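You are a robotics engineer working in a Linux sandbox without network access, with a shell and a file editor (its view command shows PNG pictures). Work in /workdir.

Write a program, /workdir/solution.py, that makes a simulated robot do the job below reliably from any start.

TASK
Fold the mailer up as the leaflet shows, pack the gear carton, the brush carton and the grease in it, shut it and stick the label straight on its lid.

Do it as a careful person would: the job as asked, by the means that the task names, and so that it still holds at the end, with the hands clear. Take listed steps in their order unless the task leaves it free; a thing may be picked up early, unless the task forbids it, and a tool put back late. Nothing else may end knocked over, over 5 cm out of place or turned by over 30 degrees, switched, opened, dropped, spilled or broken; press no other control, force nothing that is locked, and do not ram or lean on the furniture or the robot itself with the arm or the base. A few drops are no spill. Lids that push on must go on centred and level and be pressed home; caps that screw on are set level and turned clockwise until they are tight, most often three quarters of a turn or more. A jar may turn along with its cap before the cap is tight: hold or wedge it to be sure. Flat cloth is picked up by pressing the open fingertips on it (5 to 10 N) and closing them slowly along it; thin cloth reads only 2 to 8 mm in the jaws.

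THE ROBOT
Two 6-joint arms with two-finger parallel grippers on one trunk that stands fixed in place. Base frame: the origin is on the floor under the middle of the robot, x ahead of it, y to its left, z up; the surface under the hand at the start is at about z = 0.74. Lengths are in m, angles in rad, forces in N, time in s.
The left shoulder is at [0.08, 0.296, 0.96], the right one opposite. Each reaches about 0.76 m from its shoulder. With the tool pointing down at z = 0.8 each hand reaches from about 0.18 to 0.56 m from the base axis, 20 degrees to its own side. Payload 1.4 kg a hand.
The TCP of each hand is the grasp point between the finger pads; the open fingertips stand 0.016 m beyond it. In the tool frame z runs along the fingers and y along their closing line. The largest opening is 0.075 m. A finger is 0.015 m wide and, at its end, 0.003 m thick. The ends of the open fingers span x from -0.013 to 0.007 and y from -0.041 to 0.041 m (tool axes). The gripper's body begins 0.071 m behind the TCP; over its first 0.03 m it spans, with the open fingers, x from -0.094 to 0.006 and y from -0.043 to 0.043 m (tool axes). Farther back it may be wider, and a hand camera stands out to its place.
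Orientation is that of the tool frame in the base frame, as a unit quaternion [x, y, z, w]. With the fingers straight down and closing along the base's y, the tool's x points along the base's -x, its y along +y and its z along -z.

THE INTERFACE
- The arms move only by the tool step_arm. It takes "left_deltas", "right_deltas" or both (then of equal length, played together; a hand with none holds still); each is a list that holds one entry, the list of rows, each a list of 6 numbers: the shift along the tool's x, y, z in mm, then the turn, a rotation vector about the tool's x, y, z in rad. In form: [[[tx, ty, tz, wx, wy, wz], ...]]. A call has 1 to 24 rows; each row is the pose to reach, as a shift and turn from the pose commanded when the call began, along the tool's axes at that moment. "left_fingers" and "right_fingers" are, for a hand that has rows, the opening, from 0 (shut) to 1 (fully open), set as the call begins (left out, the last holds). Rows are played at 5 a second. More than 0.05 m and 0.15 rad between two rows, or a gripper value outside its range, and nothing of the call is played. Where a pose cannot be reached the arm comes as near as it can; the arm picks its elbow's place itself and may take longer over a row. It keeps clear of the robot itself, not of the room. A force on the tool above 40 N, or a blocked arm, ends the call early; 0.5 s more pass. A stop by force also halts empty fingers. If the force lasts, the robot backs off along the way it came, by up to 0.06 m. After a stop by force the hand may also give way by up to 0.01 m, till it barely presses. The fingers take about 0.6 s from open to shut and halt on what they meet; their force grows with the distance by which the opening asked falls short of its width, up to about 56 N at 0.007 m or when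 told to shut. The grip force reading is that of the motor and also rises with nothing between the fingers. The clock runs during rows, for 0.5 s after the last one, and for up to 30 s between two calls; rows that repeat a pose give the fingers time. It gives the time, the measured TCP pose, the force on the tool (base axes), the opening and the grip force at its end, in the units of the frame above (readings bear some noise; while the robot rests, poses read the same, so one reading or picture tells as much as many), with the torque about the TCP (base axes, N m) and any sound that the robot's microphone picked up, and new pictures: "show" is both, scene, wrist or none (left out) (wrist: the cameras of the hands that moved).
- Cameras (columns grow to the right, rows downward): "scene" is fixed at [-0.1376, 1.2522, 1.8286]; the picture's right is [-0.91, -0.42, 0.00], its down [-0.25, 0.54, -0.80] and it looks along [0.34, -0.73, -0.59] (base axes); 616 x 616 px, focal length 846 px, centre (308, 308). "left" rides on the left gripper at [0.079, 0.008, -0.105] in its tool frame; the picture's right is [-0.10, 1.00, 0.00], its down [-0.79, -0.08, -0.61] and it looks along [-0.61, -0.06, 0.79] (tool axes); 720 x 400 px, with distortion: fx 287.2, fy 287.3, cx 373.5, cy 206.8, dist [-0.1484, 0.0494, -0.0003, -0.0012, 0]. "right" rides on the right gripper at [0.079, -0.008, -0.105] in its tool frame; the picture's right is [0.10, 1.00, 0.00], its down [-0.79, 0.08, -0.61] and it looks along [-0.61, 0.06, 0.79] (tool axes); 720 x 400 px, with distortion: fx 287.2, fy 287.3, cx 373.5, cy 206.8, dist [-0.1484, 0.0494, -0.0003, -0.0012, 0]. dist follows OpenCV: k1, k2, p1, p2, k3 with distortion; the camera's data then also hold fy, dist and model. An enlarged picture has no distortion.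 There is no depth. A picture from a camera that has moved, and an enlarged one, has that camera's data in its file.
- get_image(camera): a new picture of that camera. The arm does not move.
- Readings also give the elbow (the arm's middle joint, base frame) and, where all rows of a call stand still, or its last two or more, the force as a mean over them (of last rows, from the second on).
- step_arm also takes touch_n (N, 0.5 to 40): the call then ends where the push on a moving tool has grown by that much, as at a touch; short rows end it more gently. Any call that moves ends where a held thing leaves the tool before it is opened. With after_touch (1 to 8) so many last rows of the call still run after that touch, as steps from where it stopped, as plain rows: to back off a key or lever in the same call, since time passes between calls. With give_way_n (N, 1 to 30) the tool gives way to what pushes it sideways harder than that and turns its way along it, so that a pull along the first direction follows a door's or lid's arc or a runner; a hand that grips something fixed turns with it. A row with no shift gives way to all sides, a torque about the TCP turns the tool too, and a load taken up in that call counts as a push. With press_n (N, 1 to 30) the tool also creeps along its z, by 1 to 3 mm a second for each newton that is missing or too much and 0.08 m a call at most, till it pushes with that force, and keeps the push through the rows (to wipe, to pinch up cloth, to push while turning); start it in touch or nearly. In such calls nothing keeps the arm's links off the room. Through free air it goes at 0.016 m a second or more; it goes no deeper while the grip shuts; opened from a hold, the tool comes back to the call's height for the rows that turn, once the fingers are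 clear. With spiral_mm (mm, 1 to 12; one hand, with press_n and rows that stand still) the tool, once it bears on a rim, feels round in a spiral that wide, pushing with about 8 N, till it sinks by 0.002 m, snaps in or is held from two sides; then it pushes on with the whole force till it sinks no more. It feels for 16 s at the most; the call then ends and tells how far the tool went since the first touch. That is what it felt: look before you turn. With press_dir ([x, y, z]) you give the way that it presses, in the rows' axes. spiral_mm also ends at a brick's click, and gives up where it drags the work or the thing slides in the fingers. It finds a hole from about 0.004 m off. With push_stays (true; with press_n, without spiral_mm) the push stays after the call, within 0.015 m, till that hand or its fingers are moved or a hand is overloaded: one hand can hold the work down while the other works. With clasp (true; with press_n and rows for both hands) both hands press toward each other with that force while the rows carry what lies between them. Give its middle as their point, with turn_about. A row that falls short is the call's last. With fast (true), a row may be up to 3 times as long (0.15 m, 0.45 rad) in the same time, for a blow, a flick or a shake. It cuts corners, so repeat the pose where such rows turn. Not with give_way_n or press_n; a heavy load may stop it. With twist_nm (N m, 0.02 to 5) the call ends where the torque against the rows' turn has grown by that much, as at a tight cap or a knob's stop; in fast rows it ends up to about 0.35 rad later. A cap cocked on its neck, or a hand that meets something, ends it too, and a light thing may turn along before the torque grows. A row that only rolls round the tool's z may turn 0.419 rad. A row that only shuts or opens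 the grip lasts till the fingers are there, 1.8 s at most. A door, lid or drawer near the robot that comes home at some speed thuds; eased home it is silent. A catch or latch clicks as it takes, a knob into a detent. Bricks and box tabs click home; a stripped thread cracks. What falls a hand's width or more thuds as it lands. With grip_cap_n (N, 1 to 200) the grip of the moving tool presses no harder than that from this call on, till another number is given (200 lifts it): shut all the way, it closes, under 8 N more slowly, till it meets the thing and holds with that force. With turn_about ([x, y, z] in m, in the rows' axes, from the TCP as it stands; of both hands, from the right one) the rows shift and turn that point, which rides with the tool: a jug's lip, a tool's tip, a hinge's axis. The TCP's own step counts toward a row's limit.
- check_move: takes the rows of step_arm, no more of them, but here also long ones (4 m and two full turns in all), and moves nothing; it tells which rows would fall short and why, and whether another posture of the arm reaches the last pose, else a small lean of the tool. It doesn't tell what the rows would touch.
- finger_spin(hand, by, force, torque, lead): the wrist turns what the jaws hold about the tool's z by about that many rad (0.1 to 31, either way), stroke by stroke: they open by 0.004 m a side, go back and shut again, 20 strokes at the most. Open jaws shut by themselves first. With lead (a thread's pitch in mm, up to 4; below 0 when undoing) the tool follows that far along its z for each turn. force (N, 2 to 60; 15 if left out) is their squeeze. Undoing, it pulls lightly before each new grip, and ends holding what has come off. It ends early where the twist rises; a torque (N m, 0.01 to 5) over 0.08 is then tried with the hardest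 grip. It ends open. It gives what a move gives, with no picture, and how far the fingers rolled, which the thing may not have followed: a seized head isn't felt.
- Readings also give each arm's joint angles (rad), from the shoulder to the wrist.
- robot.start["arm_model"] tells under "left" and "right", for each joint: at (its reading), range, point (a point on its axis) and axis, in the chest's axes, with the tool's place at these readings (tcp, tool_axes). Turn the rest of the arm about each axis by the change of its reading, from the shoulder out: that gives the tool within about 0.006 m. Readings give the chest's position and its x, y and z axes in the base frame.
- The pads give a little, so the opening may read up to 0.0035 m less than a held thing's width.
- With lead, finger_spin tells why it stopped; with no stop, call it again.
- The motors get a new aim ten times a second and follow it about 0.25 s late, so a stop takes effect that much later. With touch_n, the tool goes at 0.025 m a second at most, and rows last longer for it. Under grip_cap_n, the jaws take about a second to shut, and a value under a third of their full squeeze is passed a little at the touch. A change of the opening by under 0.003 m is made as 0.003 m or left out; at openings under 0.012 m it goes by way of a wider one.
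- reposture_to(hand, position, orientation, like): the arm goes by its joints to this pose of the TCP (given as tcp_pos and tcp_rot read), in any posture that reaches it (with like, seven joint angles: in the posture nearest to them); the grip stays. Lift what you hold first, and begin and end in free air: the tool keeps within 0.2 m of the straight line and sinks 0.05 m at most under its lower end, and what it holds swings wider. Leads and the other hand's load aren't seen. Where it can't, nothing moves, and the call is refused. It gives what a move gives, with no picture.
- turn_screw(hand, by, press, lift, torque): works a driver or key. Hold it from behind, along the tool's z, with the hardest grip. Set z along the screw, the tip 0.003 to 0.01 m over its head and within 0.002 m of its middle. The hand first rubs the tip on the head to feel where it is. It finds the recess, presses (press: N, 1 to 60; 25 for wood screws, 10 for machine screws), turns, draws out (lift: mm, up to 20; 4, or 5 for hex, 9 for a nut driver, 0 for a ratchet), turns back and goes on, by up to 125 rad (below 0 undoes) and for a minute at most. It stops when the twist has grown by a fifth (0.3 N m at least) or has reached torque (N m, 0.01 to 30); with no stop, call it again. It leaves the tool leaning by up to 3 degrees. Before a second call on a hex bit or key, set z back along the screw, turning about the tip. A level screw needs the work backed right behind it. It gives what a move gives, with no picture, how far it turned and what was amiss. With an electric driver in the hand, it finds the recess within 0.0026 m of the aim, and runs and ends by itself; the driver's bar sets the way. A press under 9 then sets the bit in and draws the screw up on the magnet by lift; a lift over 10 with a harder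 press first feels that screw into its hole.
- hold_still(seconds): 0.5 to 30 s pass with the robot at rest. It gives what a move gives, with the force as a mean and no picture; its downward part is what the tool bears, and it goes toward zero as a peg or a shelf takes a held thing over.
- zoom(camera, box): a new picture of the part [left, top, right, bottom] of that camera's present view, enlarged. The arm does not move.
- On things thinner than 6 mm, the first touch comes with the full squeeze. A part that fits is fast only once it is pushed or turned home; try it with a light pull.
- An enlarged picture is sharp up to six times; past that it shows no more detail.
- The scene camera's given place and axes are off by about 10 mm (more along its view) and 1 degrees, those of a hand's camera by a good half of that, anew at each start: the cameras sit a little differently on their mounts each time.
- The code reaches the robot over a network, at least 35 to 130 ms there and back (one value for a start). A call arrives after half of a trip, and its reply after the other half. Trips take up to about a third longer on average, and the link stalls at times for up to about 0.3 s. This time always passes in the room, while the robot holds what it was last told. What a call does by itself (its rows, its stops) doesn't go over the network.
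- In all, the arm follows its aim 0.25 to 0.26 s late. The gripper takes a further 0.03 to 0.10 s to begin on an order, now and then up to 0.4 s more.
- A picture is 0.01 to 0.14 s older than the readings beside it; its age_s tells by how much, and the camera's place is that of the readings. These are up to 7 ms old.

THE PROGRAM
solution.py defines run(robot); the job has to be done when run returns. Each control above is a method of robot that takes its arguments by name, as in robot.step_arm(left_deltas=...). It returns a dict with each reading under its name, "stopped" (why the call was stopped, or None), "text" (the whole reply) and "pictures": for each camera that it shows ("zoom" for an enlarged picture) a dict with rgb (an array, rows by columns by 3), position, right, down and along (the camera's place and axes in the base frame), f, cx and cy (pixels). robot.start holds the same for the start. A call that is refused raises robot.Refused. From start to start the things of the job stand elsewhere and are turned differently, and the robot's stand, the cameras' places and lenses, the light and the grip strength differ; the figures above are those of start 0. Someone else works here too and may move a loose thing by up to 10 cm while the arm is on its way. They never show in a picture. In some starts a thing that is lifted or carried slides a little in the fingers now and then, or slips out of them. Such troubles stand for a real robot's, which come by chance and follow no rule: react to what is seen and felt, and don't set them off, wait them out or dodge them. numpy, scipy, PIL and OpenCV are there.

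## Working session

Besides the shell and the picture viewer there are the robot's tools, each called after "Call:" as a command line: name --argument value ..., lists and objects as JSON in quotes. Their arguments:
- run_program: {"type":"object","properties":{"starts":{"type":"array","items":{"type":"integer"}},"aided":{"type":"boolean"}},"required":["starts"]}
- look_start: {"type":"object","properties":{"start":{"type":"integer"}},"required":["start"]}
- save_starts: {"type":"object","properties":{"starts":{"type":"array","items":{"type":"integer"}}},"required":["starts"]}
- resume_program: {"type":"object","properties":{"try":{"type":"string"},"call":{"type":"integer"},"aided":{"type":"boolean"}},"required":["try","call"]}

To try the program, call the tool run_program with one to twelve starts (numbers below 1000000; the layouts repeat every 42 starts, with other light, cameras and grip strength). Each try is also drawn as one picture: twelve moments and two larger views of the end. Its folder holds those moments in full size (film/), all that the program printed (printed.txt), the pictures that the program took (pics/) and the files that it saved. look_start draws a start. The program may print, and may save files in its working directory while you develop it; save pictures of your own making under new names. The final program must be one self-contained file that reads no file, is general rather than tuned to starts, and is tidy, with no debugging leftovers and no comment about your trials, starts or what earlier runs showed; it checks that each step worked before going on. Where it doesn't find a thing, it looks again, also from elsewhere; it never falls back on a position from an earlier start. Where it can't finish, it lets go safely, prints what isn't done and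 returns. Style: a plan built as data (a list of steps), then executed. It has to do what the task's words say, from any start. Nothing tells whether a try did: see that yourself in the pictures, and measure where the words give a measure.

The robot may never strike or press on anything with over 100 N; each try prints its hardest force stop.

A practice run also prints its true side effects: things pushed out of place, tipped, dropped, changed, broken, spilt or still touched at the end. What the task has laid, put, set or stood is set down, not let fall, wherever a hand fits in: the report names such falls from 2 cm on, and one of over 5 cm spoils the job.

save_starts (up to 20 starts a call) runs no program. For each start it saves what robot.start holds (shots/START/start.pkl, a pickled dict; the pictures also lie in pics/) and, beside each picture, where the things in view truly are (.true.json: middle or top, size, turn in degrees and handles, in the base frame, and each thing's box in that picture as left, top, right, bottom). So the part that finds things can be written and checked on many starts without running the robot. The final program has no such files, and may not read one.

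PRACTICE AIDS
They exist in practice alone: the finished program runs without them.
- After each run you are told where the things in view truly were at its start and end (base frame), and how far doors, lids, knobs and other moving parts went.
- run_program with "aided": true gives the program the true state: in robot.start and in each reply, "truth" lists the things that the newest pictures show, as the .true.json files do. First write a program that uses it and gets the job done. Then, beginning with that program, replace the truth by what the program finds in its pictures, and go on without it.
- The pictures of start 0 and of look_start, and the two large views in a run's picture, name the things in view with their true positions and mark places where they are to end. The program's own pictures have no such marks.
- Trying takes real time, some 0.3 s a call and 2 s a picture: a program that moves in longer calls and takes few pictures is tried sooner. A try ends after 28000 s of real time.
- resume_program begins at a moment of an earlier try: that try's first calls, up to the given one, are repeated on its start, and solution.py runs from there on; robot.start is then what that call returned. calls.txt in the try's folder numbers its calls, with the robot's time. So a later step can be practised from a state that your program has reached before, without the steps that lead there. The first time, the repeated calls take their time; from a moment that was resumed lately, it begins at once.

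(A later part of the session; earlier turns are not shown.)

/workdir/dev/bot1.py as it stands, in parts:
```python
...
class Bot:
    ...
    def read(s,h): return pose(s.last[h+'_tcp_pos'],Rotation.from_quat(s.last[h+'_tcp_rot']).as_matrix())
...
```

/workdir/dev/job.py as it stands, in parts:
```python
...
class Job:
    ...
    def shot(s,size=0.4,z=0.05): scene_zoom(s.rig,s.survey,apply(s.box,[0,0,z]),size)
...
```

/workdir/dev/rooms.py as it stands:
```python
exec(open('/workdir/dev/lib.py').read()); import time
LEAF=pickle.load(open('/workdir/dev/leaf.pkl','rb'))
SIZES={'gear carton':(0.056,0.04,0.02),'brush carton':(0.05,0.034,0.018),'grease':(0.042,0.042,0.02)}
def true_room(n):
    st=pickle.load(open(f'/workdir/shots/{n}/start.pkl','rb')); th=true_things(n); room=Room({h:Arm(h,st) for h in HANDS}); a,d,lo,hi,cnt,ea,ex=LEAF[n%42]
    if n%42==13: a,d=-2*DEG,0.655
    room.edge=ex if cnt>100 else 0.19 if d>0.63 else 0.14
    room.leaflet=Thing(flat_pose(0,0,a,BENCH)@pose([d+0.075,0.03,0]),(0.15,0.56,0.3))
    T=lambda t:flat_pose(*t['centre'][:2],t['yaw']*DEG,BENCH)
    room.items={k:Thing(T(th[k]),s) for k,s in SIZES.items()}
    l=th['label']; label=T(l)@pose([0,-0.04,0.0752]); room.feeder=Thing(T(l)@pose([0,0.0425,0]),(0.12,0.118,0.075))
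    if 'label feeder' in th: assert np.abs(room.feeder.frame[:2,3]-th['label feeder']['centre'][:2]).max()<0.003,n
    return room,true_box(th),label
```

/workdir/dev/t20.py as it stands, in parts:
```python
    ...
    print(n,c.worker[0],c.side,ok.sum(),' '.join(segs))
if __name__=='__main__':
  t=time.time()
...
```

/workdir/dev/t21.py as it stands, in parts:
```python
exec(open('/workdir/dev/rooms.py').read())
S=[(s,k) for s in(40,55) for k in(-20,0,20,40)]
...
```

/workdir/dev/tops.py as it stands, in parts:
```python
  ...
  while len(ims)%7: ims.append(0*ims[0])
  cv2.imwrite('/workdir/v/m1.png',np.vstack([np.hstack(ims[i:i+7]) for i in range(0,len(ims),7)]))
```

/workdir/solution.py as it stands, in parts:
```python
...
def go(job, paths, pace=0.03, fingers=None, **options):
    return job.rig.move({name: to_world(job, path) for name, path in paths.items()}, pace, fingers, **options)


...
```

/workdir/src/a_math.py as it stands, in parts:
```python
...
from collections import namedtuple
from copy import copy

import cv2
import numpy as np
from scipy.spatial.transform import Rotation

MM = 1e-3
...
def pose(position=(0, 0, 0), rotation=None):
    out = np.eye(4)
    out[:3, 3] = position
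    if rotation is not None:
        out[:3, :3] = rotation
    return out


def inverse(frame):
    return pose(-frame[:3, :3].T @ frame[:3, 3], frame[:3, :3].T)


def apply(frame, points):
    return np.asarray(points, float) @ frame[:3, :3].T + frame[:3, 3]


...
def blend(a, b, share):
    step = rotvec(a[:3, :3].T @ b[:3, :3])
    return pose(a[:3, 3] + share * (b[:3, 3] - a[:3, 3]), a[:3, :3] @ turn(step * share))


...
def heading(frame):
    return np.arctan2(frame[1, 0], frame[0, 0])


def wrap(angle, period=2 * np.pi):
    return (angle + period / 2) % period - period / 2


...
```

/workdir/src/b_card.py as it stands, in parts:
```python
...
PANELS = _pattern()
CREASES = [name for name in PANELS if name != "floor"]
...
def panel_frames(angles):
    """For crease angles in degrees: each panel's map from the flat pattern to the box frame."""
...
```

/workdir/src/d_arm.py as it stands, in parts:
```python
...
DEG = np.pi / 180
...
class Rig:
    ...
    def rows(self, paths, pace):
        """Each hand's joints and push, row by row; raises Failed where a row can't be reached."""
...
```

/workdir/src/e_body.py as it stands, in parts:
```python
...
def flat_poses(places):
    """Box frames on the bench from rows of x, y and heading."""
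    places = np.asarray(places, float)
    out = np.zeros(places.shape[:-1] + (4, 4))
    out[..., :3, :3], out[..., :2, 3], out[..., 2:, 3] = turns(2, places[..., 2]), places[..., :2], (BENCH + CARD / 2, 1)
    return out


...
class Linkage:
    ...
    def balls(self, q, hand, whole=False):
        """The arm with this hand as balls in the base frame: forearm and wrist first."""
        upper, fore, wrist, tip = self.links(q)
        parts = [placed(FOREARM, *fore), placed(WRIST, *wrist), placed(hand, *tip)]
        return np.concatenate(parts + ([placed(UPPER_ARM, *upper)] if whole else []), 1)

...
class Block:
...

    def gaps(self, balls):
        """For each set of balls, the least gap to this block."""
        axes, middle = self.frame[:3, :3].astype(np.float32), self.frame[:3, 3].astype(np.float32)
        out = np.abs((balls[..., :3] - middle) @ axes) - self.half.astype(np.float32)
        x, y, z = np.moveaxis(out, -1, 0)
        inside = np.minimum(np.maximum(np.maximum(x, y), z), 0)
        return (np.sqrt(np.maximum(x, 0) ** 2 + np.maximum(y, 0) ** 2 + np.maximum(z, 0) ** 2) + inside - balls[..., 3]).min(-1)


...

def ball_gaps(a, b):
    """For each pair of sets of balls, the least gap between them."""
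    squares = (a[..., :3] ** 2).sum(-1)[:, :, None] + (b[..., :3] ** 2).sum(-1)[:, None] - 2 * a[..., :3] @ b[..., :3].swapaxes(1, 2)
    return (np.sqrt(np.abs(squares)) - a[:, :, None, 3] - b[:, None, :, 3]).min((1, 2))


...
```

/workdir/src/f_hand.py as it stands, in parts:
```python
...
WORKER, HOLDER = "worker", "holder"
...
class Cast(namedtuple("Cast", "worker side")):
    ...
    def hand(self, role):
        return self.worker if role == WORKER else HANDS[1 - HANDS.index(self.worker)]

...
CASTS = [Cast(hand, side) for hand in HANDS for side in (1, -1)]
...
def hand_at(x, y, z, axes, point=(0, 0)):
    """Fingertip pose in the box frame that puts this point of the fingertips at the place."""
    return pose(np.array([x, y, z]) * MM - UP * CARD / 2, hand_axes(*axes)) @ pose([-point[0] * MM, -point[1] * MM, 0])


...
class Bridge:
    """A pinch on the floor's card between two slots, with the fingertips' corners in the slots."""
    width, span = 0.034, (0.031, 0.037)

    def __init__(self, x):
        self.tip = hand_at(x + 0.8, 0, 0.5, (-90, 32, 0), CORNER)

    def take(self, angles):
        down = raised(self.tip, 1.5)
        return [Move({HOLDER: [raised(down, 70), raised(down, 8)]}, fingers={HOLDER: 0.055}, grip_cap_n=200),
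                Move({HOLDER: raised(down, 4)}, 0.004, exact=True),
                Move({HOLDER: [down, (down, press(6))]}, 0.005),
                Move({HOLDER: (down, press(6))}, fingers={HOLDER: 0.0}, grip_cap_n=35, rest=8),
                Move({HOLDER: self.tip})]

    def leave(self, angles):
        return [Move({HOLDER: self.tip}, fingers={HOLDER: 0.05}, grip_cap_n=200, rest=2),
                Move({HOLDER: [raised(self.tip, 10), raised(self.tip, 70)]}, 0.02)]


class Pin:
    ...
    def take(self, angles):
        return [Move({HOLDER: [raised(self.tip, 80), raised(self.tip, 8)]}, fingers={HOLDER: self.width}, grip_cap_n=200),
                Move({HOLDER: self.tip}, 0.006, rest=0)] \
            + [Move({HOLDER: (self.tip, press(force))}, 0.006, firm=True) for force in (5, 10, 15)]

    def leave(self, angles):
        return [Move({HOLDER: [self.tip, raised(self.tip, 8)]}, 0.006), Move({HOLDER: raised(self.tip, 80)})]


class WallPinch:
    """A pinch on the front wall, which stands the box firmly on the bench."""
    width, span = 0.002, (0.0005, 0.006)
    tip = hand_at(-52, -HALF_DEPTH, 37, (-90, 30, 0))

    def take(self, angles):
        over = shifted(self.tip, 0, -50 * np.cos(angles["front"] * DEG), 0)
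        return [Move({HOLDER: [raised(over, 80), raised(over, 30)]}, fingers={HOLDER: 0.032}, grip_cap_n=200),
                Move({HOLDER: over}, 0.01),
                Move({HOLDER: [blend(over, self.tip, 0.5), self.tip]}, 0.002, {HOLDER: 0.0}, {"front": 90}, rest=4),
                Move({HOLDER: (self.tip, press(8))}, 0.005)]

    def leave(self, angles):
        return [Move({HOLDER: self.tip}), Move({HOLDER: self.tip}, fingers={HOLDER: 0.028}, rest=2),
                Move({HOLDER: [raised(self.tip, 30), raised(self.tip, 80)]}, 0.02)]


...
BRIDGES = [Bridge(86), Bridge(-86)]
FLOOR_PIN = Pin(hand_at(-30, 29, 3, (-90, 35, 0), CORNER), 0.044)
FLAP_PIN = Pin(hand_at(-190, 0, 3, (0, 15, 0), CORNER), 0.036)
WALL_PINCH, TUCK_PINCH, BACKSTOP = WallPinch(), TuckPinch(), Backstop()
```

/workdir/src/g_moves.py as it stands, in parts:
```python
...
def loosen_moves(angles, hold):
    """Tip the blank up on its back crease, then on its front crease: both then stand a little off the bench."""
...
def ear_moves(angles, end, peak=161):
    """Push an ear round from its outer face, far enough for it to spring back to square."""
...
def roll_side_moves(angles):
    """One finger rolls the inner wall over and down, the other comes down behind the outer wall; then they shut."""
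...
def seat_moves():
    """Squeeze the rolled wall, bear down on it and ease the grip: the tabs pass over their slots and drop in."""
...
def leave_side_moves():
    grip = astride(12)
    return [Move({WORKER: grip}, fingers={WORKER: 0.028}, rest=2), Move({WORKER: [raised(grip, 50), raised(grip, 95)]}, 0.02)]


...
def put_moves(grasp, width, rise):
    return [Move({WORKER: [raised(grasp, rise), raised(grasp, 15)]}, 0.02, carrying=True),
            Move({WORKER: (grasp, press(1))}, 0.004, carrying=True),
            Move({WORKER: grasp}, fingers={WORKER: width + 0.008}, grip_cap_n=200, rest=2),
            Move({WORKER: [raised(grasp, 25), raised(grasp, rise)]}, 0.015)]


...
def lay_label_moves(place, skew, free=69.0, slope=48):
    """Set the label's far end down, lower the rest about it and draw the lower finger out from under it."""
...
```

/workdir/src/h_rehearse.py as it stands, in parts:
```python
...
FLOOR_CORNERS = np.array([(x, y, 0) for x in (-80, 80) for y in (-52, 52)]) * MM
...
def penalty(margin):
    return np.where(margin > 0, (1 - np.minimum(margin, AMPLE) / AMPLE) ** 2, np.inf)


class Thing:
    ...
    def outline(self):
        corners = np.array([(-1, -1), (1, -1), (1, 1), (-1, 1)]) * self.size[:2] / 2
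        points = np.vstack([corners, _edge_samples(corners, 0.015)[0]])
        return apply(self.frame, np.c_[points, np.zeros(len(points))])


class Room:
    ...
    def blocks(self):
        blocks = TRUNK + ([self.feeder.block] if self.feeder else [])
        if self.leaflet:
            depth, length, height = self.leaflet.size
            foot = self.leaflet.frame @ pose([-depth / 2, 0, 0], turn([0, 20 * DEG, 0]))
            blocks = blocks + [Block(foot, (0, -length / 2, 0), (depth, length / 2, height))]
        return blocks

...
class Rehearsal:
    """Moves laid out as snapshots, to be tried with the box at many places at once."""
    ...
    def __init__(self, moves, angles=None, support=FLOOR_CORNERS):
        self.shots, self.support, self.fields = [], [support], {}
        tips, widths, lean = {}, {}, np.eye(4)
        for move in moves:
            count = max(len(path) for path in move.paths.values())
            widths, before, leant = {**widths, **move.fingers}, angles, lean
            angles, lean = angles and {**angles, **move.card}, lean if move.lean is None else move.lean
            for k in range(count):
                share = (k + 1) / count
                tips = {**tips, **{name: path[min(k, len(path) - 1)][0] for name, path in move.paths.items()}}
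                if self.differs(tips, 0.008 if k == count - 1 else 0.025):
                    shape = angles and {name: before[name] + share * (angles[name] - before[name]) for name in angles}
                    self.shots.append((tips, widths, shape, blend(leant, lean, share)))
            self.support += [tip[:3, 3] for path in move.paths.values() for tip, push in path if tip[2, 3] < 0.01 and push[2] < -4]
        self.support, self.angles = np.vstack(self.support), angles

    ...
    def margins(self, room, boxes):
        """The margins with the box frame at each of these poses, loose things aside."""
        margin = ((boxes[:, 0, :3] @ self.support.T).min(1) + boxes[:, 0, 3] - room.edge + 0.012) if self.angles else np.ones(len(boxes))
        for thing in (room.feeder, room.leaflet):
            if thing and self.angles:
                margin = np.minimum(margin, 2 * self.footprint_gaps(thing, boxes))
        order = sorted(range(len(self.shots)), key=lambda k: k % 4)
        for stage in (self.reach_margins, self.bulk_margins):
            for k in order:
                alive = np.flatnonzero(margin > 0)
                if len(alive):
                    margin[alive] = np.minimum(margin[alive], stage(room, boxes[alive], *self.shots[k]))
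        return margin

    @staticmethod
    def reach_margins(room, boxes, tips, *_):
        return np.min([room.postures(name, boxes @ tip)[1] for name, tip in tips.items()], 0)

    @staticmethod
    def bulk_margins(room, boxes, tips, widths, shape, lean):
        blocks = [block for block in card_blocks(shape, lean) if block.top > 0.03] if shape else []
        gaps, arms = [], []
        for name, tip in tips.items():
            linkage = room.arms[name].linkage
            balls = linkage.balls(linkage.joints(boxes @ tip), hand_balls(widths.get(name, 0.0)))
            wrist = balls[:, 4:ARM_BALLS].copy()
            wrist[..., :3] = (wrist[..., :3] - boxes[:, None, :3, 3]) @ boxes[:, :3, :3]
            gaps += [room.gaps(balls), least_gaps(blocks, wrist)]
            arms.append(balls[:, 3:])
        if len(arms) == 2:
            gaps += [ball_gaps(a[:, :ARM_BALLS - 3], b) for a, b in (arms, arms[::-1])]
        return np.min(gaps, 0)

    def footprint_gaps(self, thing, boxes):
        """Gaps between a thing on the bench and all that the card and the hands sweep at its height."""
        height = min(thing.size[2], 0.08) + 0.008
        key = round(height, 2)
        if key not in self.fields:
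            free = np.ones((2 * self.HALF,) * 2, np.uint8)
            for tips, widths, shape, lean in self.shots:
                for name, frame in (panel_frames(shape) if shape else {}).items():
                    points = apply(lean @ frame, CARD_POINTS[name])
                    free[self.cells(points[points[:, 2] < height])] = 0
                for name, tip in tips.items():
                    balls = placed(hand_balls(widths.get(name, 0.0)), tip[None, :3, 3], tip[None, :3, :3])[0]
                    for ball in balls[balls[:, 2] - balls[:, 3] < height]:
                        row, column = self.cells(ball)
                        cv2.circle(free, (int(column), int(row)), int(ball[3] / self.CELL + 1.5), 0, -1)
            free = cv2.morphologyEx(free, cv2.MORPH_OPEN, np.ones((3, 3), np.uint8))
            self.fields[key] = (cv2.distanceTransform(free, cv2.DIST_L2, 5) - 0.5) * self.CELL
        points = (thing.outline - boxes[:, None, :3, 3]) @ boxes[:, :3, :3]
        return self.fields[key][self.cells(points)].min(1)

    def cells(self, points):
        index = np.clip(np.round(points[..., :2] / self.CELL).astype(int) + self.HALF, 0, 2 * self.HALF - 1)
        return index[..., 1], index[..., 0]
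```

```bash
cd /workdir; cat > src/i_route.py <<'E'


# ---------------------------------------------------------------- where on the bench each phase is done
# The hands reach each fold only with the mailer at certain places, so it is carried about between the phases.

Grip = namedtuple("Grip", "cast hold")
Leg = namedtuple("Leg", "grip boxes")
Stop = namedtuple("Stop", "legs grip box")
SET_ASIDE_COST = 3.0


def after(angles, moves):
    """The crease angles that these moves leave."""
    for move in moves:
        angles = {**angles, **move.card}
    return angles


def rehearse(grip, steps, angles, support=FLOOR_CORNERS):
    """A rehearsal of taking a hold, doing these steps and letting go."""
    seen = grip.cast.angles(angles)
    moves = grip.hold.take(seen) if grip.hold else []
    for step in steps:
        moves += step.moves(after(seen, moves))
    moves += grip.hold.leave(after(seen, moves)) if grip.hold else []
    return Rehearsal(grip.cast.moves(moves), angles, support)


class Router:
    """Finds the cheapest way through the phases on a grid of places round the box's present one."""
    STRIDE = np.array([0.02, 0.02, 7.5 * DEG])

    def __init__(self, room, phases, box, angles, lay_options):
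        self.room, self.phases = room, phases
        here = np.r_[box[:2, 3], heading(box)]
        low = np.minimum(np.ceil(([0.24, -0.2] - here[:2]) / 0.02), 0).astype(int)
        high = np.maximum(np.floor(([0.58, 0.26] - here[:2]) / 0.02), 0).astype(int)
        cells = np.moveaxis(np.mgrid[low[0]:high[0] + 1, low[1]:high[1] + 1, :48], 0, -1)
        self.boxes, self.start = flat_poses(here + cells * self.STRIDE), (-low[0], -low[1], 0)
        self.layers, self.rehearsals = [], []
        for phase in phases:
            items = room.items if phase.loose_items else {}
            ways = {grip: rehearse(grip, phase.steps(grip, lay_options), angles, phase.support) for grip in phase.grips(lay_options)}
            carries = {grip: rehearse(grip, [], angles, FLOOR_CORNERS / 2) for grip in phase.carriers}
            self.rehearsals.append((ways, carries))
            self.layers.append([{grip: self.margins(rehearsal, items) for grip, rehearsal in group.items()} for group in (ways, carries)])
            angles = next(iter(ways.values())).end

    def margins(self, rehearsal, items):
        """Maps of the margin to the room, and to each loose item."""
        boxes = self.boxes.reshape(-1, 4, 4)
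        maps = {None: rehearsal.margins(self.room, boxes)}
        alive = maps[None] > 0
        for name, item in items.items():
            maps[name] = np.ones(len(boxes))
            if alive.any():
                maps[name][alive] = 2 * rehearsal.footprint_gaps(item, boxes[alive])
        return {name: values.reshape(self.boxes.shape[:3]) for name, values in maps.items()}

    @staticmethod
    def spread(value, toll):
        """From each cell, the least cost of carrying the box on to any cell and paying the value there."""
        cost = np.where(np.isfinite(toll), value + toll, np.inf)
        while True:
            less = np.minimum(cost, minimum_filter(cost, 3, mode=("nearest", "nearest", "wrap")) + toll)
            if (less == cost).all():
                return cost
            cost = less

    def descend(self, cost, final, cell):
        cells = [cell]
        while cost[cells[-1]] < final[cells[-1]]:
            near = cells[-1] + np.mgrid[-1:2, -1:2, -1:2].reshape(3, -1).T
            near[:, 2] %= cost.shape[2]
            near = near[((near >= 0) & (near < cost.shape)).all(1)]
            cells.append(tuple(near[cost[tuple(near.T)].argmin()]))
        return cells

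    def solve(self, aside):
        """Cost and stops of the best way, with these items out of it."""
        def cost_of(maps):
            return penalty(np.min([values for name, values in maps.items() if name not in aside], 0))

        value, trail = np.zeros(self.boxes.shape[:3]), []
        for phase, (ways, carries) in reversed(list(zip(self.phases, self.layers))):
            doing = {grip: 4 * cost_of(maps) + phase.dislike(grip) for grip, maps in ways.items()}
            values, rounds = [value + np.min(list(doing.values()), 0)], []
            tolls = {grip: 0.02 + 0.3 * cost_of(maps) for grip, maps in carries.items()}
            for _ in range(phase.regrips if tolls else 0):
                costs = {grip: self.spread(values[-1], toll) for grip, toll in tolls.items()}
                totals = {grip: cost + 3 * tolls[grip] + (0.2 if grip in ways else grip.hold.effort) for grip, cost in costs.items()}
                rounds.append((costs, totals))
                values.append(np.min([values[-1], *totals.values()], 0))
            trail.append((doing, values, rounds, tolls))
            value = values[-1]
        cell, stops = self.start, []
        if not np.isfinite(value[cell]):
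            return np.inf, None
        for doing, values, rounds, tolls in reversed(trail):
            legs = []
            for before, (costs, totals) in reversed(list(zip(values, rounds))):
                grip = min(totals, key=lambda grip: totals[grip][cell])
                if totals[grip][cell] < before[cell]:
                    cells = self.descend(costs[grip], before + tolls[grip], cell)
                    legs.append(Leg(grip, [self.boxes[cell] for cell in cells]))
                    cell = cells[-1]
            stops.append(Stop(legs, min(doing, key=lambda grip: doing[grip][cell]), self.boxes[cell]))
        return value[self.start], stops

    def best(self, must_move=()):
        """The stops, and the items that have to be set aside for them."""
        names = [name for name in self.room.items if name not in must_move]
        least, stops = self.solve(self.room.items)
        best = (least + SET_ASIDE_COST * len(names), stops, tuple(self.room.items))
        for count in range(len(names)):
            for extra in combinations(names, count):
                if least + SET_ASIDE_COST * count < best[0] - 0.5:
                    cost, stops = self.solve(tuple(must_move) + extra)
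                    best = min(best, (cost + SET_ASIDE_COST * count, stops, tuple(must_move) + extra), key=lambda way: way[0])
        return best
E
python3 - <<'E'
p='/workdir/src/a_math.py'; s=open(p).read()
s=s.replace("from copy import copy\n","from copy import copy\nfrom itertools import combinations\n").replace("from scipy.spatial.transform","from scipy.ndimage import minimum_filter\nfrom scipy.spatial.transform")
open(p,'w').write(s)
p='/workdir/src/h_rehearse.py'; s=open(p).read()
s=s.replace("self.support, self.angles = np.vstack(self.support), angles","self.support, self.end = np.vstack(self.support), angles").replace("self.angles","self.end")
open(p,'w').write(s)
p='/workdir/src/f_hand.py'; s=open(p).read()
s=s.replace("    width, span = 0.034, (0.031, 0.037)\n","    width, span, effort = 0.034, (0.031, 0.037), 1.5\n").replace('''    width, span = 0.002, (0.0005, 0.006)
    tip = hand_at(-52''','''    width, span, effort = 0.002, (0.0005, 0.006), 0.8
    tip = hand_at(-52''')
open(p,'w').write(s)
E
cat > dev/t22.py <<'E'
exec(open('/workdir/dev/rooms.py').read())
Step=namedtuple('Step','moves')
class Ph:
    def __init__(s,name,sides,holds,steps,carriers=(),items=True,support=FLOOR_CORNERS):
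        s.name,s.sides,s.holds,s._steps,s.loose_items,s.support=name,sides,holds,steps,items,support
        s.carriers=[Grip(c,h) for c in CASTS for h in carriers]; s.regrips=3 if name=='loosen' else 1
    def grips(s,o): return [Grip(c,h) for c in CASTS if c.side in s.sides for h in s.holds]
    def steps(s,g,o): return [Step(f) for f in (s._steps(g) if callable(s._steps) else s._steps)]
    def dislike(s,g): return 0
B2=(1,-1); ears=[lambda a:ear_moves(a,'front'),lambda a:ear_moves(a,'back')]; roll=lambda a:roll_side_moves(a)+seat_moves()+leave_side_moves()
place=LID_TOP@pose([0.02,-0.04,0])
PH=[Ph('loosen',B2,BRIDGES,lambda g:[lambda a:loosen_moves(a,g.hold)],BRIDGES,support=np.vstack([FLOOR_CORNERS,[[0,-.1,0],[0,.2,0]]])),
 Ph('front',B2,[FLOOR_PIN],[front_moves],BRIDGES),Ph('back',B2,[FLAP_PIN],[back_moves],BRIDGES+[WALL_PINCH]),
 Ph('earsR',(1,),[WALL_PINCH],ears,[WALL_PINCH]),Ph('earsL',(-1,),[WALL_PINCH],ears,[WALL_PINCH]),
 Ph('sideL',(-1,),[WALL_PINCH],[raise_side_moves,square_back_moves,roll],[WALL_PINCH]),Ph('sideR',(1,),[WALL_PINCH],[raise_side_moves,roll],[WALL_PINCH]),
 Ph('pack',B2,[None],[lambda a:sum([put_moves(hand_at(x,-4,9,(90,20,0)),0.056,80) for x in(-49,0,49)],[])],[WALL_PINCH]),
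 Ph('wingR',(1,),[TUCK_PINCH],[wing_moves],[WALL_PINCH],False),Ph('wingL',(-1,),[TUCK_PINCH],[wing_moves,bend_tuck_moves],(),False),
 Ph('lower',B2,[None],[lower_lid_moves],(),False),Ph('tuck',B2,[BACKSTOP],[curl_tuck_moves,tuck_in_moves],(),False),Ph('press',B2,[None],[press_lid_moves],(),False),
 Ph('lay',B2,[None],[lambda a:lay_label_moves(place,0)],(),False)]
PH[7].grips=lambda o:[Grip(c,None) for c in CASTS if c.worker=='left']
def P(b): return f"({b[0,3]*100:.0f},{b[1,3]*100:.0f},{wrap(heading(b)+np.pi/2)/DEG:.0f})"
def gname(g): return g.cast.hand(HOLDER)[0].upper()+'+-'[g.cast.side<0]+({id(BRIDGES[0]):'A',id(BRIDGES[1]):'B',id(WALL_PINCH):'w'}.get(id(g.hold),''))
if __name__=='__main__':
 for n in map(int,sys.argv[1:]):
    room,B,L=true_room(n); t=time.time(); R=Router(room,PH,B,{k:0.0 for k in CREASES},None); t1=time.time(); cost,stops,aside=R.best(); t2=time.time()
    print(n,P(B),f'edge {room.edge:.2f} cost {cost:.1f}',[a[:2] for a in aside],f'{t1-t:.0f}+{t2-t1:.0f}s',end=' ')
    if stops is None: print('NONE',[(p.name,int(sum((m[None]>0).sum() for m in l[0].values()))) for p,l in zip(PH,R.layers)]); continue
    for p,s,(ways,_) in zip(PH,stops,R.rehearsals):
        m=ways[s.grip].margins(room,s.box[None])[0]*1e3
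        print(''.join(f'{gname(l.grip)}>{P(l.boxes[-1])} ' for l in s.legs)+(f'{p.name}{gname(s.grip) if p.name in("loosen","front","back") else ""}:{m:.0f} ' if m<15 or s.legs else ''),end='')
    print(flush=True)
E
python3 dev/t22.py 25 14 3
```

```text
25 (38,3,-8) edge 0.24 cost 3.6 [] 43+1s R-A>(36,1,29) loosenL+A:24 L+w>(38,3,-16) earsR:24 R-w>(38,-3,14) earsL:22 R-w>(38,1,-1) sideL:19 R-w>(36,-7,29) pack:26 L+w>(38,-1,7) wingR:47 
14 (25,1,-13) edge 0.14 cost 8.1 [] 45+1s R-A>(33,1,-133) loosenL-A:27 R-A>(35,-1,32) backR-:26 L+w>(33,11,2) earsR:18 R-w>(33,-15,-6) earsL:17 R-w>(33,-9,-13) sideL:20 L+w>(33,9,9) sideR:12 R-w>(31,3,32) pack:24 R-w>(37,3,9) wingR:54 
3 (41,-4,177) edge 0.19 cost 3.8 [] 52+1s L-A>(35,-2,-41) loosenR-A:35 L+w>(39,0,-18) backL+:23 R-w>(49,-4,19) earsL:21 R-w>(41,-4,-11) sideL:23 L+w>(39,8,42) sideR:21 R-w>(37,2,4) wingR:56 
```

```bash
cd /workdir; python3 -m cProfile -s tottime dev/t22.py 25 | head -24 | cut -c1-150
```

```text
25 (38,3,-8) edge 0.24 cost 3.6 [] 46+1s R-A>(36,1,29) loosenL+A:24 L+w>(38,3,-16) earsR:24 R-w>(38,-3,14) earsL:22 R-w>(38,1,-1) sideL:19 R-w>(36,-7,
         9911006 function calls (9895820 primitive calls) in 48.184 seconds

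   Ordered by: internal time

   ncalls  tottime  percall  cumtime  percall filename:lineno(function)
    31186   16.621    0.001   19.016    0.001 e_body.py:116(gaps)
      428    7.490    0.018   15.906    0.037 h_rehearse.py:134(footprint_gaps)
   123376    3.265    0.000    3.265    0.000 {method 'reduce' of 'numpy.ufunc' objects}
    97521    2.586    0.000    5.339    0.000 h_rehearse.py:154(cells)
     9785    2.235    0.000    2.257    0.000 e_body.py:45(placed)
     3872    1.431    0.000    1.992    0.001 e_body.py:64(joints)
   180091    1.407    0.000    2.286    0.000 _index_tricks_impl.py:344(__getitem__)
    97523    0.931    0.000    0.931    0.000 {method 'round' of 'numpy.ndarray' objects}
   101393    0.834    0.000    0.976    0.000 _methods.py:98(_clip)
     1172    0.806    0.001    1.142    0.001 e_body.py:129(ball_gaps)
   194866    0.652    0.000    0.652    0.000 {method 'astype' of 'numpy.ndarray' objects}
     1849    0.639    0.000    1.245    0.001 e_body.py:78(links)
    94772    0.548    0.000    0.548    0.000 {Rodrigues}
     8313    0.466    0.000    0.466    0.000 {built-in method scipy.ndimage._nd_image.min_or_max_filter1d}
     5238    0.432    0.000    3.743    0.001 b_card.py:54(panel_frames)
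     1263    0.425    0.000   27.531    0.022 h_rehearse.py:119(bulk_margins)
    14967    0.389    0.000    0.439    0.000 e_body.py:21(turns)
      112    0.368    0.003   44.400    0.396 h_rehearse.py:101(margins)
```

```bash
cd /workdir; python3 - <<'E'
p='src/e_body.py'; s=open(p).read()
a=s.index('    def gaps(self, balls):'); b=s.index('def ball_gaps')
s=s[:a]+'''    def distances(self, points):
        """Signed distances of points, given as three rows."""
        back = inverse(self.frame).astype(np.float32)
        out = np.abs(back[:3, :3] @ points + back[:3, 3:]) - self.half.astype(np.float32)[:, None]
        inside = np.minimum(out.max(0), 0)
        np.maximum(out, 0, out=out)
        return np.sqrt(np.einsum("ij,ij->j", out, out)) + inside


def least_gaps(blocks, balls):
    """For each set of balls, the least gap to these blocks."""
    points = np.ascontiguousarray(balls[..., :3].reshape(-1, 3).T, np.float32)
    least = np.ones(points.shape[1], np.float32)
    for block in blocks:
        np.minimum(least, block.distances(points), out=least)
    return (least.reshape(balls.shape[:2]) - balls[..., 3]).min(1)


'''+s[b:]
open(p,'w').write(s)
p='src/h_rehearse.py'; s=open(p).read()
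s=s.replace('''                    for ball in balls[balls[:, 2] - balls[:, 3] < height]:
                        row, column = self.cells(ball)
                        cv2.circle(free, (int(column), int(row)), int(ball[3] / self.CELL + 1.5), 0, -1)
''','''                    balls = balls[balls[:, 2] - balls[:, 3] < height]
                    for row, column, radius in zip(*self.cells(balls), balls[:, 3] / self.CELL + 1.5):
                        cv2.circle(free, (int(column), int(row)), int(radius), 0, -1)
''')
s=s.replace('''        points = (thing.outline - boxes[:, None, :3, 3]) @ boxes[:, :3, :3]
        return self.fields[key][self.cells(points)].min(1)

    def cells(self, points):
        index = np.clip(np.round(points[..., :2] / self.CELL).astype(int) + self.HALF, 0, 2 * self.HALF - 1)
        return index[..., 1], index[..., 0]
''','''        places = (thing.outline @ [1, 1j, 0] - (boxes[:, :2, 3] @ [1, 1j])[:, None]) * (boxes[:, 0, :2] @ [1, 1j])[:, None]
        return self.fields[key][self.cells(places.real, places.imag)].min(1)

    def cells(self, x, y):
        return tuple(np.clip(v / self.CELL + self.HALF + 0.5, 0, 2 * self.HALF - 1).astype(int) for v in (y, x))
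''').replace("free[self.cells(points[points[:, 2] < height])] = 0","free[self.cells(*points[points[:, 2] < height, :2].T)] = 0").replace("zip(*self.cells(balls), balls","zip(*self.cells(*balls[:, :2].T), balls")
s=s.replace('''        for thing in (room.feeder, room.leaflet):
            if thing and self.end:
                margin = np.minimum(margin, 2 * self.footprint_gaps(thing, boxes))
        order = sorted(range(len(self.shots)), key=lambda k: k % 4)
        for stage in (self.reach_margins, self.bulk_margins):
            for k in order:
                alive = np.flatnonzero(margin > 0)
                if len(alive):
                    margin[alive] = np.minimum(margin[alive], stage(room, boxes[alive], *self.shots[k]))
        return margin
''','''        shots = [self.shots[k] for k in sorted(range(len(self.shots)), key=lambda k: k % 4)]
        tests = [partial(self.reach_margins, room, shot[0]) for shot in shots]
        tests += [partial(self.footprint_margins, thing) for thing in (room.feeder, room.leaflet) if thing and self.end]
        for test in tests + [partial(self.bulk_margins, room, *shot) for shot in shots]:
            alive = np.flatnonzero(margin > 0)
            if len(alive):
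                margin[alive] = np.minimum(margin[alive], test(boxes[alive]))
        return margin
''').replace("def reach_margins(room, boxes, tips, *_):","def reach_margins(room, tips, boxes):").replace("def bulk_margins(room, boxes, tips, widths, shape, lean):","def bulk_margins(room, tips, widths, shape, lean, boxes):")
s=s.replace('''    def footprint_gaps(self, thing, boxes):
        """Gaps between a thing on the bench and all''','''    def footprint_margins(self, thing, boxes):
        """Margins between a thing on the bench and all''').replace("self.fields[key] = (cv2.distanceTransform(free, cv2.DIST_L2, 5) - 0.5) * self.CELL","self.fields[key] = (2 * cv2.distanceTransform(free, cv2.DIST_L2, 5) - 1) * self.CELL")
open(p,'w').write(s)
p='src/i_route.py'; s=open(p).read()
s=s.replace("2 * rehearsal.footprint_gaps(","rehearsal.footprint_margins(")
open(p,'w').write(s)
p='src/a_math.py'; s=open(p).read()
s=s.replace("from itertools","from functools import partial\nfrom itertools")
open(p,'w').write(s)
E
(python3 dev/t22.py $(seq 0 2 41) > /tmp/a.txt 2>&1 &) ; timeout 570 python3 dev/t22.py $(seq 1 2 41) > /tmp/b.txt 2>&1; cat /tmp/a.txt /tmp/b.txt | sort -n | sed -E 's/(ears|side|wing)([LR]):(2[0-9]|1[5-9]|[3-9][0-9]) //g; s/pack:[2-9][0-9] //; s/edge 0.//' | cut -c1-250
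```

```text
0 (38,0,-14) 24 cost 4.0 [] 21+1s R-A>(38,2,38) loosenL+A:47 L+w>(38,4,-14) R-w>(42,0,31) R-w>(38,2,-7) L+w>(34,12,16) R-w>(36,6,38) R-w>(38,2,8) 
1 (37,-5,-31) 24 cost 2.6 [] 27+1s R-A>(39,-7,-46) loosenR-A:23 L+w>(43,-9,-31) R-w>(41,-19,7) L+w>(35,-11,22) R-w>(37,-9,-1) 
2 (35,-14,-34) 19 cost 2.6 [] 26+1s L+w>(43,-10,-34) R-w>(45,-20,11) L+w>(37,-6,34) R-w>(37,-6,4) 
3 (41,-4,177) 19 cost 3.8 [] 24+1s L-A>(35,-2,-41) loosenR-A:35 L+w>(39,0,-18) backL+:23 R-w>(49,-4,19) R-w>(41,-4,-11) L+w>(39,8,42) R-w>(37,2,4) 
4 (42,2,18) 29 cost 3.5 [] 20+1s R-A>(44,-0,33) loosenL+B:17 L+w>(40,-0,-19) R-w>(38,-6,11) R-w>(38,-0,-4) L+w>(38,-8,26) R-w>(38,-6,3) 
5 (38,5,-15) 24 cost 4.3 [] 21+1s R-A>(36,-1,-30) loosenR-A:29 R-w>(38,5,-15) backL+:38 R-w>(48,-1,22) R-w>(40,7,-0) L+w>(38,11,22) R-w>(34,7,37) R-w>(36,3,7) 
6 (34,-4,4) 19 cost 3.0 [] 26+1s R-A>(36,-4,34) loosenL+A:37 L+w>(38,-2,-18) R-w>(38,-6,12) R-w>(36,-2,-3) L+w>(38,8,42) R-w>(36,2,4) 
7 (42,-14,100) 19 cost 3.2 [] 25+1s R+A>(28,-16,48) L+A>(38,0,-35) loosenR-A:22 L+w>(40,-2,-27) R-w>(48,-18,10) L+w>(40,-2,33) R-w>(36,-2,10) 
8 (34,1,-39) 19 cost 3.6 [] 27+1s L+w>(40,1,-24) backL+:25 R-w>(48,-7,21) R-w>(42,-1,-9) L+w>(36,7,36) R-w>(36,3,6) 
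9 (49,1,101) 29 cost 4.5 [] 21+1s R+B>(47,1,146) loosenR+B:23 R+w>(41,-1,49) backR-:35 L+w>(37,13,-4) R-w>(41,5,26) R-w>(39,11,4) L+w>(39,9,41) R-w>(37,3,4) 
10 (42,2,7) 29 cost 3.0 [] 20+1s R-A>(44,4,37) loosenL+B:20 L+w>(42,-8,-30) R-w>(42,-20,7) L+w>(38,-10,22) R-w>(36,-8,-0) 
11 (45,-3,11) 34 cost 5.1 [] 15+1s R-A>(45,-1,33) loosenL+B:14 R-w>(43,-5,18) backR-:22 L+w>(45,-5,-27) R-w>(43,-17,11) L+w>(45,-3,41) L+w>(41,-1,3) 
12 (39,2,18) 29 cost 4.7 [] 18+1s R-A>(39,0,40) loosenL+A:25 frontL+:12 L+w>(41,-2,-27) R-w>(35,-12,3) R-w>(37,-8,-12) L+w>(35,-10,3) L+w>(39,-8,33) L+w>(37,-8,3) 
13 (39,14,-81) 19 cost 4.2 [] 22+1s L-A>(37,12,-73) R-A>(37,0,39) loosenL+A:48 L+w>(35,10,-6) R-w>(39,2,24) R-w>(37,8,2) L+w>(33,12,17) R-w>(35,6,39) R-w>(37,4,9) 
14 (25,1,-13) 14 cost 8.1 [] 21+1s R-A>(33,1,-133) loosenL-A:27 R-A>(35,-1,32) backR-:26 L+w>(33,11,2) R-w>(33,-15,-6) R-w>(33,-9,-13) L+w>(33,9,9) sideR:12 R-w>(31,3,32) R-w>(37,3,9) 
15 (43,7,158) 19 cost 6.8 [] 17+1s L-A>(35,11,-134) loosenL-A:32 L-w>(41,9,-44) backL+:22 R-w>(53,15,-14) R-w>(47,1,23) R-w>(45,7,1) L+w>(41,19,31) L+w>(41,13,53) L+w>(37,1,8) 
16 (44,13,-19) 29 cost 5.0 [] 16+1s R-B>(40,7,-42) loosenR-A:25 R-A>(40,11,-19) frontR-:37 R-w>(40,5,26) R-w>(40,11,3) L+w>(40,19,33) L+w>(40,11,48) L+w>(38,-1,3) 
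17 (44,3,16) 29 cost 5.4 [] 16+1s L+A>(46,-1,53) loosenL+B:23 L+A>(38,11,-14) frontR-:17 R-w>(40,3,23) R-w>(38,-1,-7) L+w>(36,1,1) L+w>(40,-7,31) L+w>(36,-7,1) 
18 (40,13,11) 24 cost 3.9 [] 17+1s L+A>(38,9,41) loosenL+A:45 L+w>(36,13,-4) R-w>(42,11,33) R-w>(38,11,3) L+w>(40,21,33) L+w>(40,15,56) L+w>(36,3,11) 
19 (48,3,-132) 24 cost 3.8 [] 22+1s L-A>(36,-3,-42) loosenR-A:32 L+w>(40,3,-19) backL+:28 R-w>(38,-5,11) R-w>(36,-1,-4) L+w>(38,9,41) R-w>(36,5,11) 
20 (27,-2,-24) 14 cost 7.3 [] 21+0s R-A>(35,-2,-136) loosenL-A:35 R-A>(35,-2,29) backR-:30 L+w>(35,4,-1) R-w>(43,-8,29) R-w>(33,14,-16) L+w>(35,10,29) R-w>(33,6,36) R-w>(37,2,6) 
21 (38,3,-24) 19 cost 2.8 [] 26+1s R-A>(36,1,-32) loosenR-A:26 L+w>(40,3,-17) R-w>(38,-5,13) R-w>(36,-1,-2) L+w>(38,1,36) R-w>(38,-3,6) 
22 (36,2,-22) 19 cost 4.1 [] 23+1s R-A>(36,-2,31) loosenL+A:24 L+w>(40,6,-14) R-w>(50,0,23) R-w>(42,8,1) L+w>(38,12,16) R-w>(34,6,38) R-w>(38,0,8) 
23 (27,-9,-30) 14 cost 5.7 [] 23+0s R-A>(35,-7,-143) loosenL-A:24 R-A>(33,-7,-23) backL+:36 L+w>(37,-5,-15) R-w>(41,-15,15) R-w>(33,-11,-15) L+w>(35,1,30) R-w>(37,-1,7) 
24 (38,-8,3) 29 cost 3.8 [] 20+1s R-A>(40,-10,-42) loosenR-A:33 R-w>(36,0,-12) backL+:18 R-w>(38,-6,11) R-w>(36,-2,-4) L+w>(40,0,33) R-w>(36,-2,3) 
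25 (38,3,-8) 24 cost 3.6 [] 21+1s R-A>(36,1,29) loosenL+A:24 L+w>(38,3,-16) R-w>(38,-3,14) R-w>(38,1,-1) R-w>(36,-7,29) L+w>(38,-1,7) 
26 (42,5,-3) 34 cost 4.8 [] 17+1s R-A>(44,-1,34) loosenL+B:18 L+w>(42,9,-11) R-w>(44,-1,19) R-w>(42,5,-3) L+w>(44,7,12) L+w>(46,-1,42) L+w>(42,-1,-3) wingR:12 
27 (48,5,-55) 29 cost 3.4 [] 20+1s R-B>(44,3,-32) loosenR-B:21 R-w>(38,-7,13) R-w>(40,-3,-10) L+w>(42,5,20) L+w>(40,-1,35) R-w>(36,-5,5) 
28 (45,5,-36) 29 cost 3.8 [] 19+1s R-A>(39,3,39) loosenL+A:23 L+w>(37,5,-14) R-w>(39,-1,16) R-w>(39,-3,-6) R-w>(39,-5,31) R-w>(37,1,9) 
29 (31,-15,-20) 14 cost 3.9 [] 24+1s R-A>(33,-11,-42) loosenR-A:26 L+w>(31,-7,-27) backL+:38 L+w>(37,-1,-12) R-w>(45,-19,10) L+w>(37,-7,33) L+w>(37,-7,3) 
30 (40,1,-34) 24 cost 2.6 [] 25+1s R-A>(38,-3,-34) loosenR-A:46 L+w>(40,-5,-27) R-w>(48,-17,11) L+w>(38,-5,33) R-w>(36,-1,11) 
31 (31,2,-10) 19 cost 5.2 [] 25+1s R-A>(31,-2,-48) loosenR-A:17 frontR-:10 L+w>(35,20,5) R-w>(41,6,27) R-w>(37,2,-3) L+w>(37,4,5) R-w>(31,-2,27) R-w>(37,-4,5) 
32 (30,-2,-18) 14 cost 5.4 [] 22+0s L+A>(28,-14,102) loosenR+A:26 R+A>(38,-2,35) frontL+:21 L+w>(38,8,-10) R-w>(42,0,20) R-w>(36,0,-3) L+w>(36,4,35) sideR:14 R-w>(36,4,12) 
33 (39,-6,3) 24 cost 4.5 [] 22+1s R-A>(35,-6,-65) loosenR-A:26 R-A>(35,-10,-50) frontR-:26 L+w>(43,-10,-35) R-w>(41,-18,10) L+w>(35,-12,25) L+w>(37,-8,3) 
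34 (48,19,-9) 29 cost 3.4 [] 18+1s L+A>(40,7,43) loosenL+A:23 L+w>(40,3,-17) R-w>(38,-5,13) R-w>(38,-3,-9) L+w>(38,-9,21) pack:15 L+w>(38,-5,6) 
35 (35,11,-4) 19 cost 3.4 [] 23+1s R-A>(37,1,34) loosenL+A:43 L+w>(37,7,-11) R-w>(39,-1,19) R-w>(37,1,-4) L+w>(37,9,41) R-w>(37,1,4) 
36 (32,7,6) 19 cost 7.5 [] 21+1s L+A>(34,3,126) loosenR+A:24 L+A>(38,13,44) frontL+:27 L+w>(34,21,6) R-w>(34,-15,-1) R-w>(34,1,-16) L+w>(42,13,-9) sideR:12 R-w>(32,1,29) R-w>(38,3,6) 
37 (38,3,-10) 24 cost 3.5 [] 21+1s R-A>(36,-3,35) loosenL+A:35 R-w>(36,9,-10) backL+:27 R-w>(40,1,20) R-w>(36,-5,-10) L+w>(34,-11,20) R-w>(36,-9,-3) 
38 (46,-6,-33) 29 cost 5.7 [] 18+1s R-A>(44,-4,-48) loosenR-A:45 R-A>(38,2,27) frontL+:23 L+w>(36,14,-3) R-w>(40,6,27) R-w>(36,2,-3) L+w>(38,10,27) L+w>(40,6,42) R-w>(36,-2,4) 
39 (45,16,-80) 29 cost 3.8 [] 18+1s R-B>(39,4,40) loosenL+A:24 L+w>(37,12,-5) R-w>(39,4,25) R-w>(37,4,3) R-w>(39,-4,33) R-w>(37,-6,3) 
40 (37,5,-20) 24 cost 3.8 [] 20+1s R-A>(37,5,33) loosenL+A:42 L+w>(35,13,-5) R-w>(41,5,25) R-w>(39,7,3) L+w>(39,15,33) L+w>(39,11,48) L+w>(37,-1,3) 
41 (40,2,-5) 29 cost 3.2 [] 19+1s R-A>(46,0,-35) loosenR-B:16 R-w>(38,-6,10) R-w>(38,-2,-5) L+w>(40,8,40) R-w>(38,2,3) 
```

```bash
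cd /workdir; cat > dev/t23.py <<'E'
exec(open('/workdir/dev/t22.py').read().split("if __name__")[0])
ims=[]
for n in map(int,sys.argv[1:]):
    room,B,L=true_room(n); R=Router(room,PH,B,{k:0.0 for k in CREASES},None); cost,stops,aside=R.best()
    px=lambda p:np.round(np.c_[(p[:,0]-0.02)*400,(0.55-p[:,1])*400]).astype(np.int32); row=[]; worst=[]
    for p,s,(ways,carries) in zip(PH,stops,R.rehearsals):
        for l in s.legs:
            fine=np.array([blend(a,b,t) for a,b in zip(l.boxes,l.boxes[1:]) for t in np.linspace(0,1,6)]); r=carries[l.grip]
            worst.append('/'.join('%.0f'%(min(r.footprint_margins(t,fine).min() for t in T)*500) for T in (room.items.values(),[room.feeder],[room.leaflet])) if p.loose_items else '-')
        if p.name in('loosen','back','earsL','sideR'):
            im=np.full((440,320,3),255,np.uint8); cv2.line(im,*map(tuple,px(np.array([[room.edge,-1],[room.edge,1]]))),(0,160,0))
            for t in [room.feeder,room.leaflet,*room.items.values()]: cv2.polylines(im,[px(t.outline[:4])],True,(0,0,255))
            sh=next(iter(ways.values())).shots[0][2]
            for b,c in [(b,(200,200,200)) for l in s.legs for b in l.boxes]+[(l.boxes[0],(255,150,0)) for l in s.legs[:1]]+[(s.box,(0,0,0))]:
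                for k,F in panel_frames(sh).items(): cv2.polylines(im,[px(apply(b@F,np.c_[np.array(PANELS[k][3])*MM,np.zeros(len(PANELS[k][3]))]))],True,c)
            cv2.putText(im,f'{n} {p.name}',(3,14),0,0.5,(0,0,0)); row.append(im)
    print(n,worst); ims.append(np.hstack(row))
cv2.imwrite('/workdir/v/m1.png',np.vstack(ims))
E
python3 dev/t23.py 14 3 36
```

```text
14 ['-2/7/73', '11/11/22', '14/39/104', '12/13/203', '16/13/173', '20/51/189', '20/103/181', '-']
3 ['27/11/69', '8/57/50', '14/20/60', '16/13/60', '44/57/104', '-']
36 ['10/10/65', '16/20/52', '14/24/105', '14/16/244', '58/16/200', '44/24/150', '44/41/150', '-']
```

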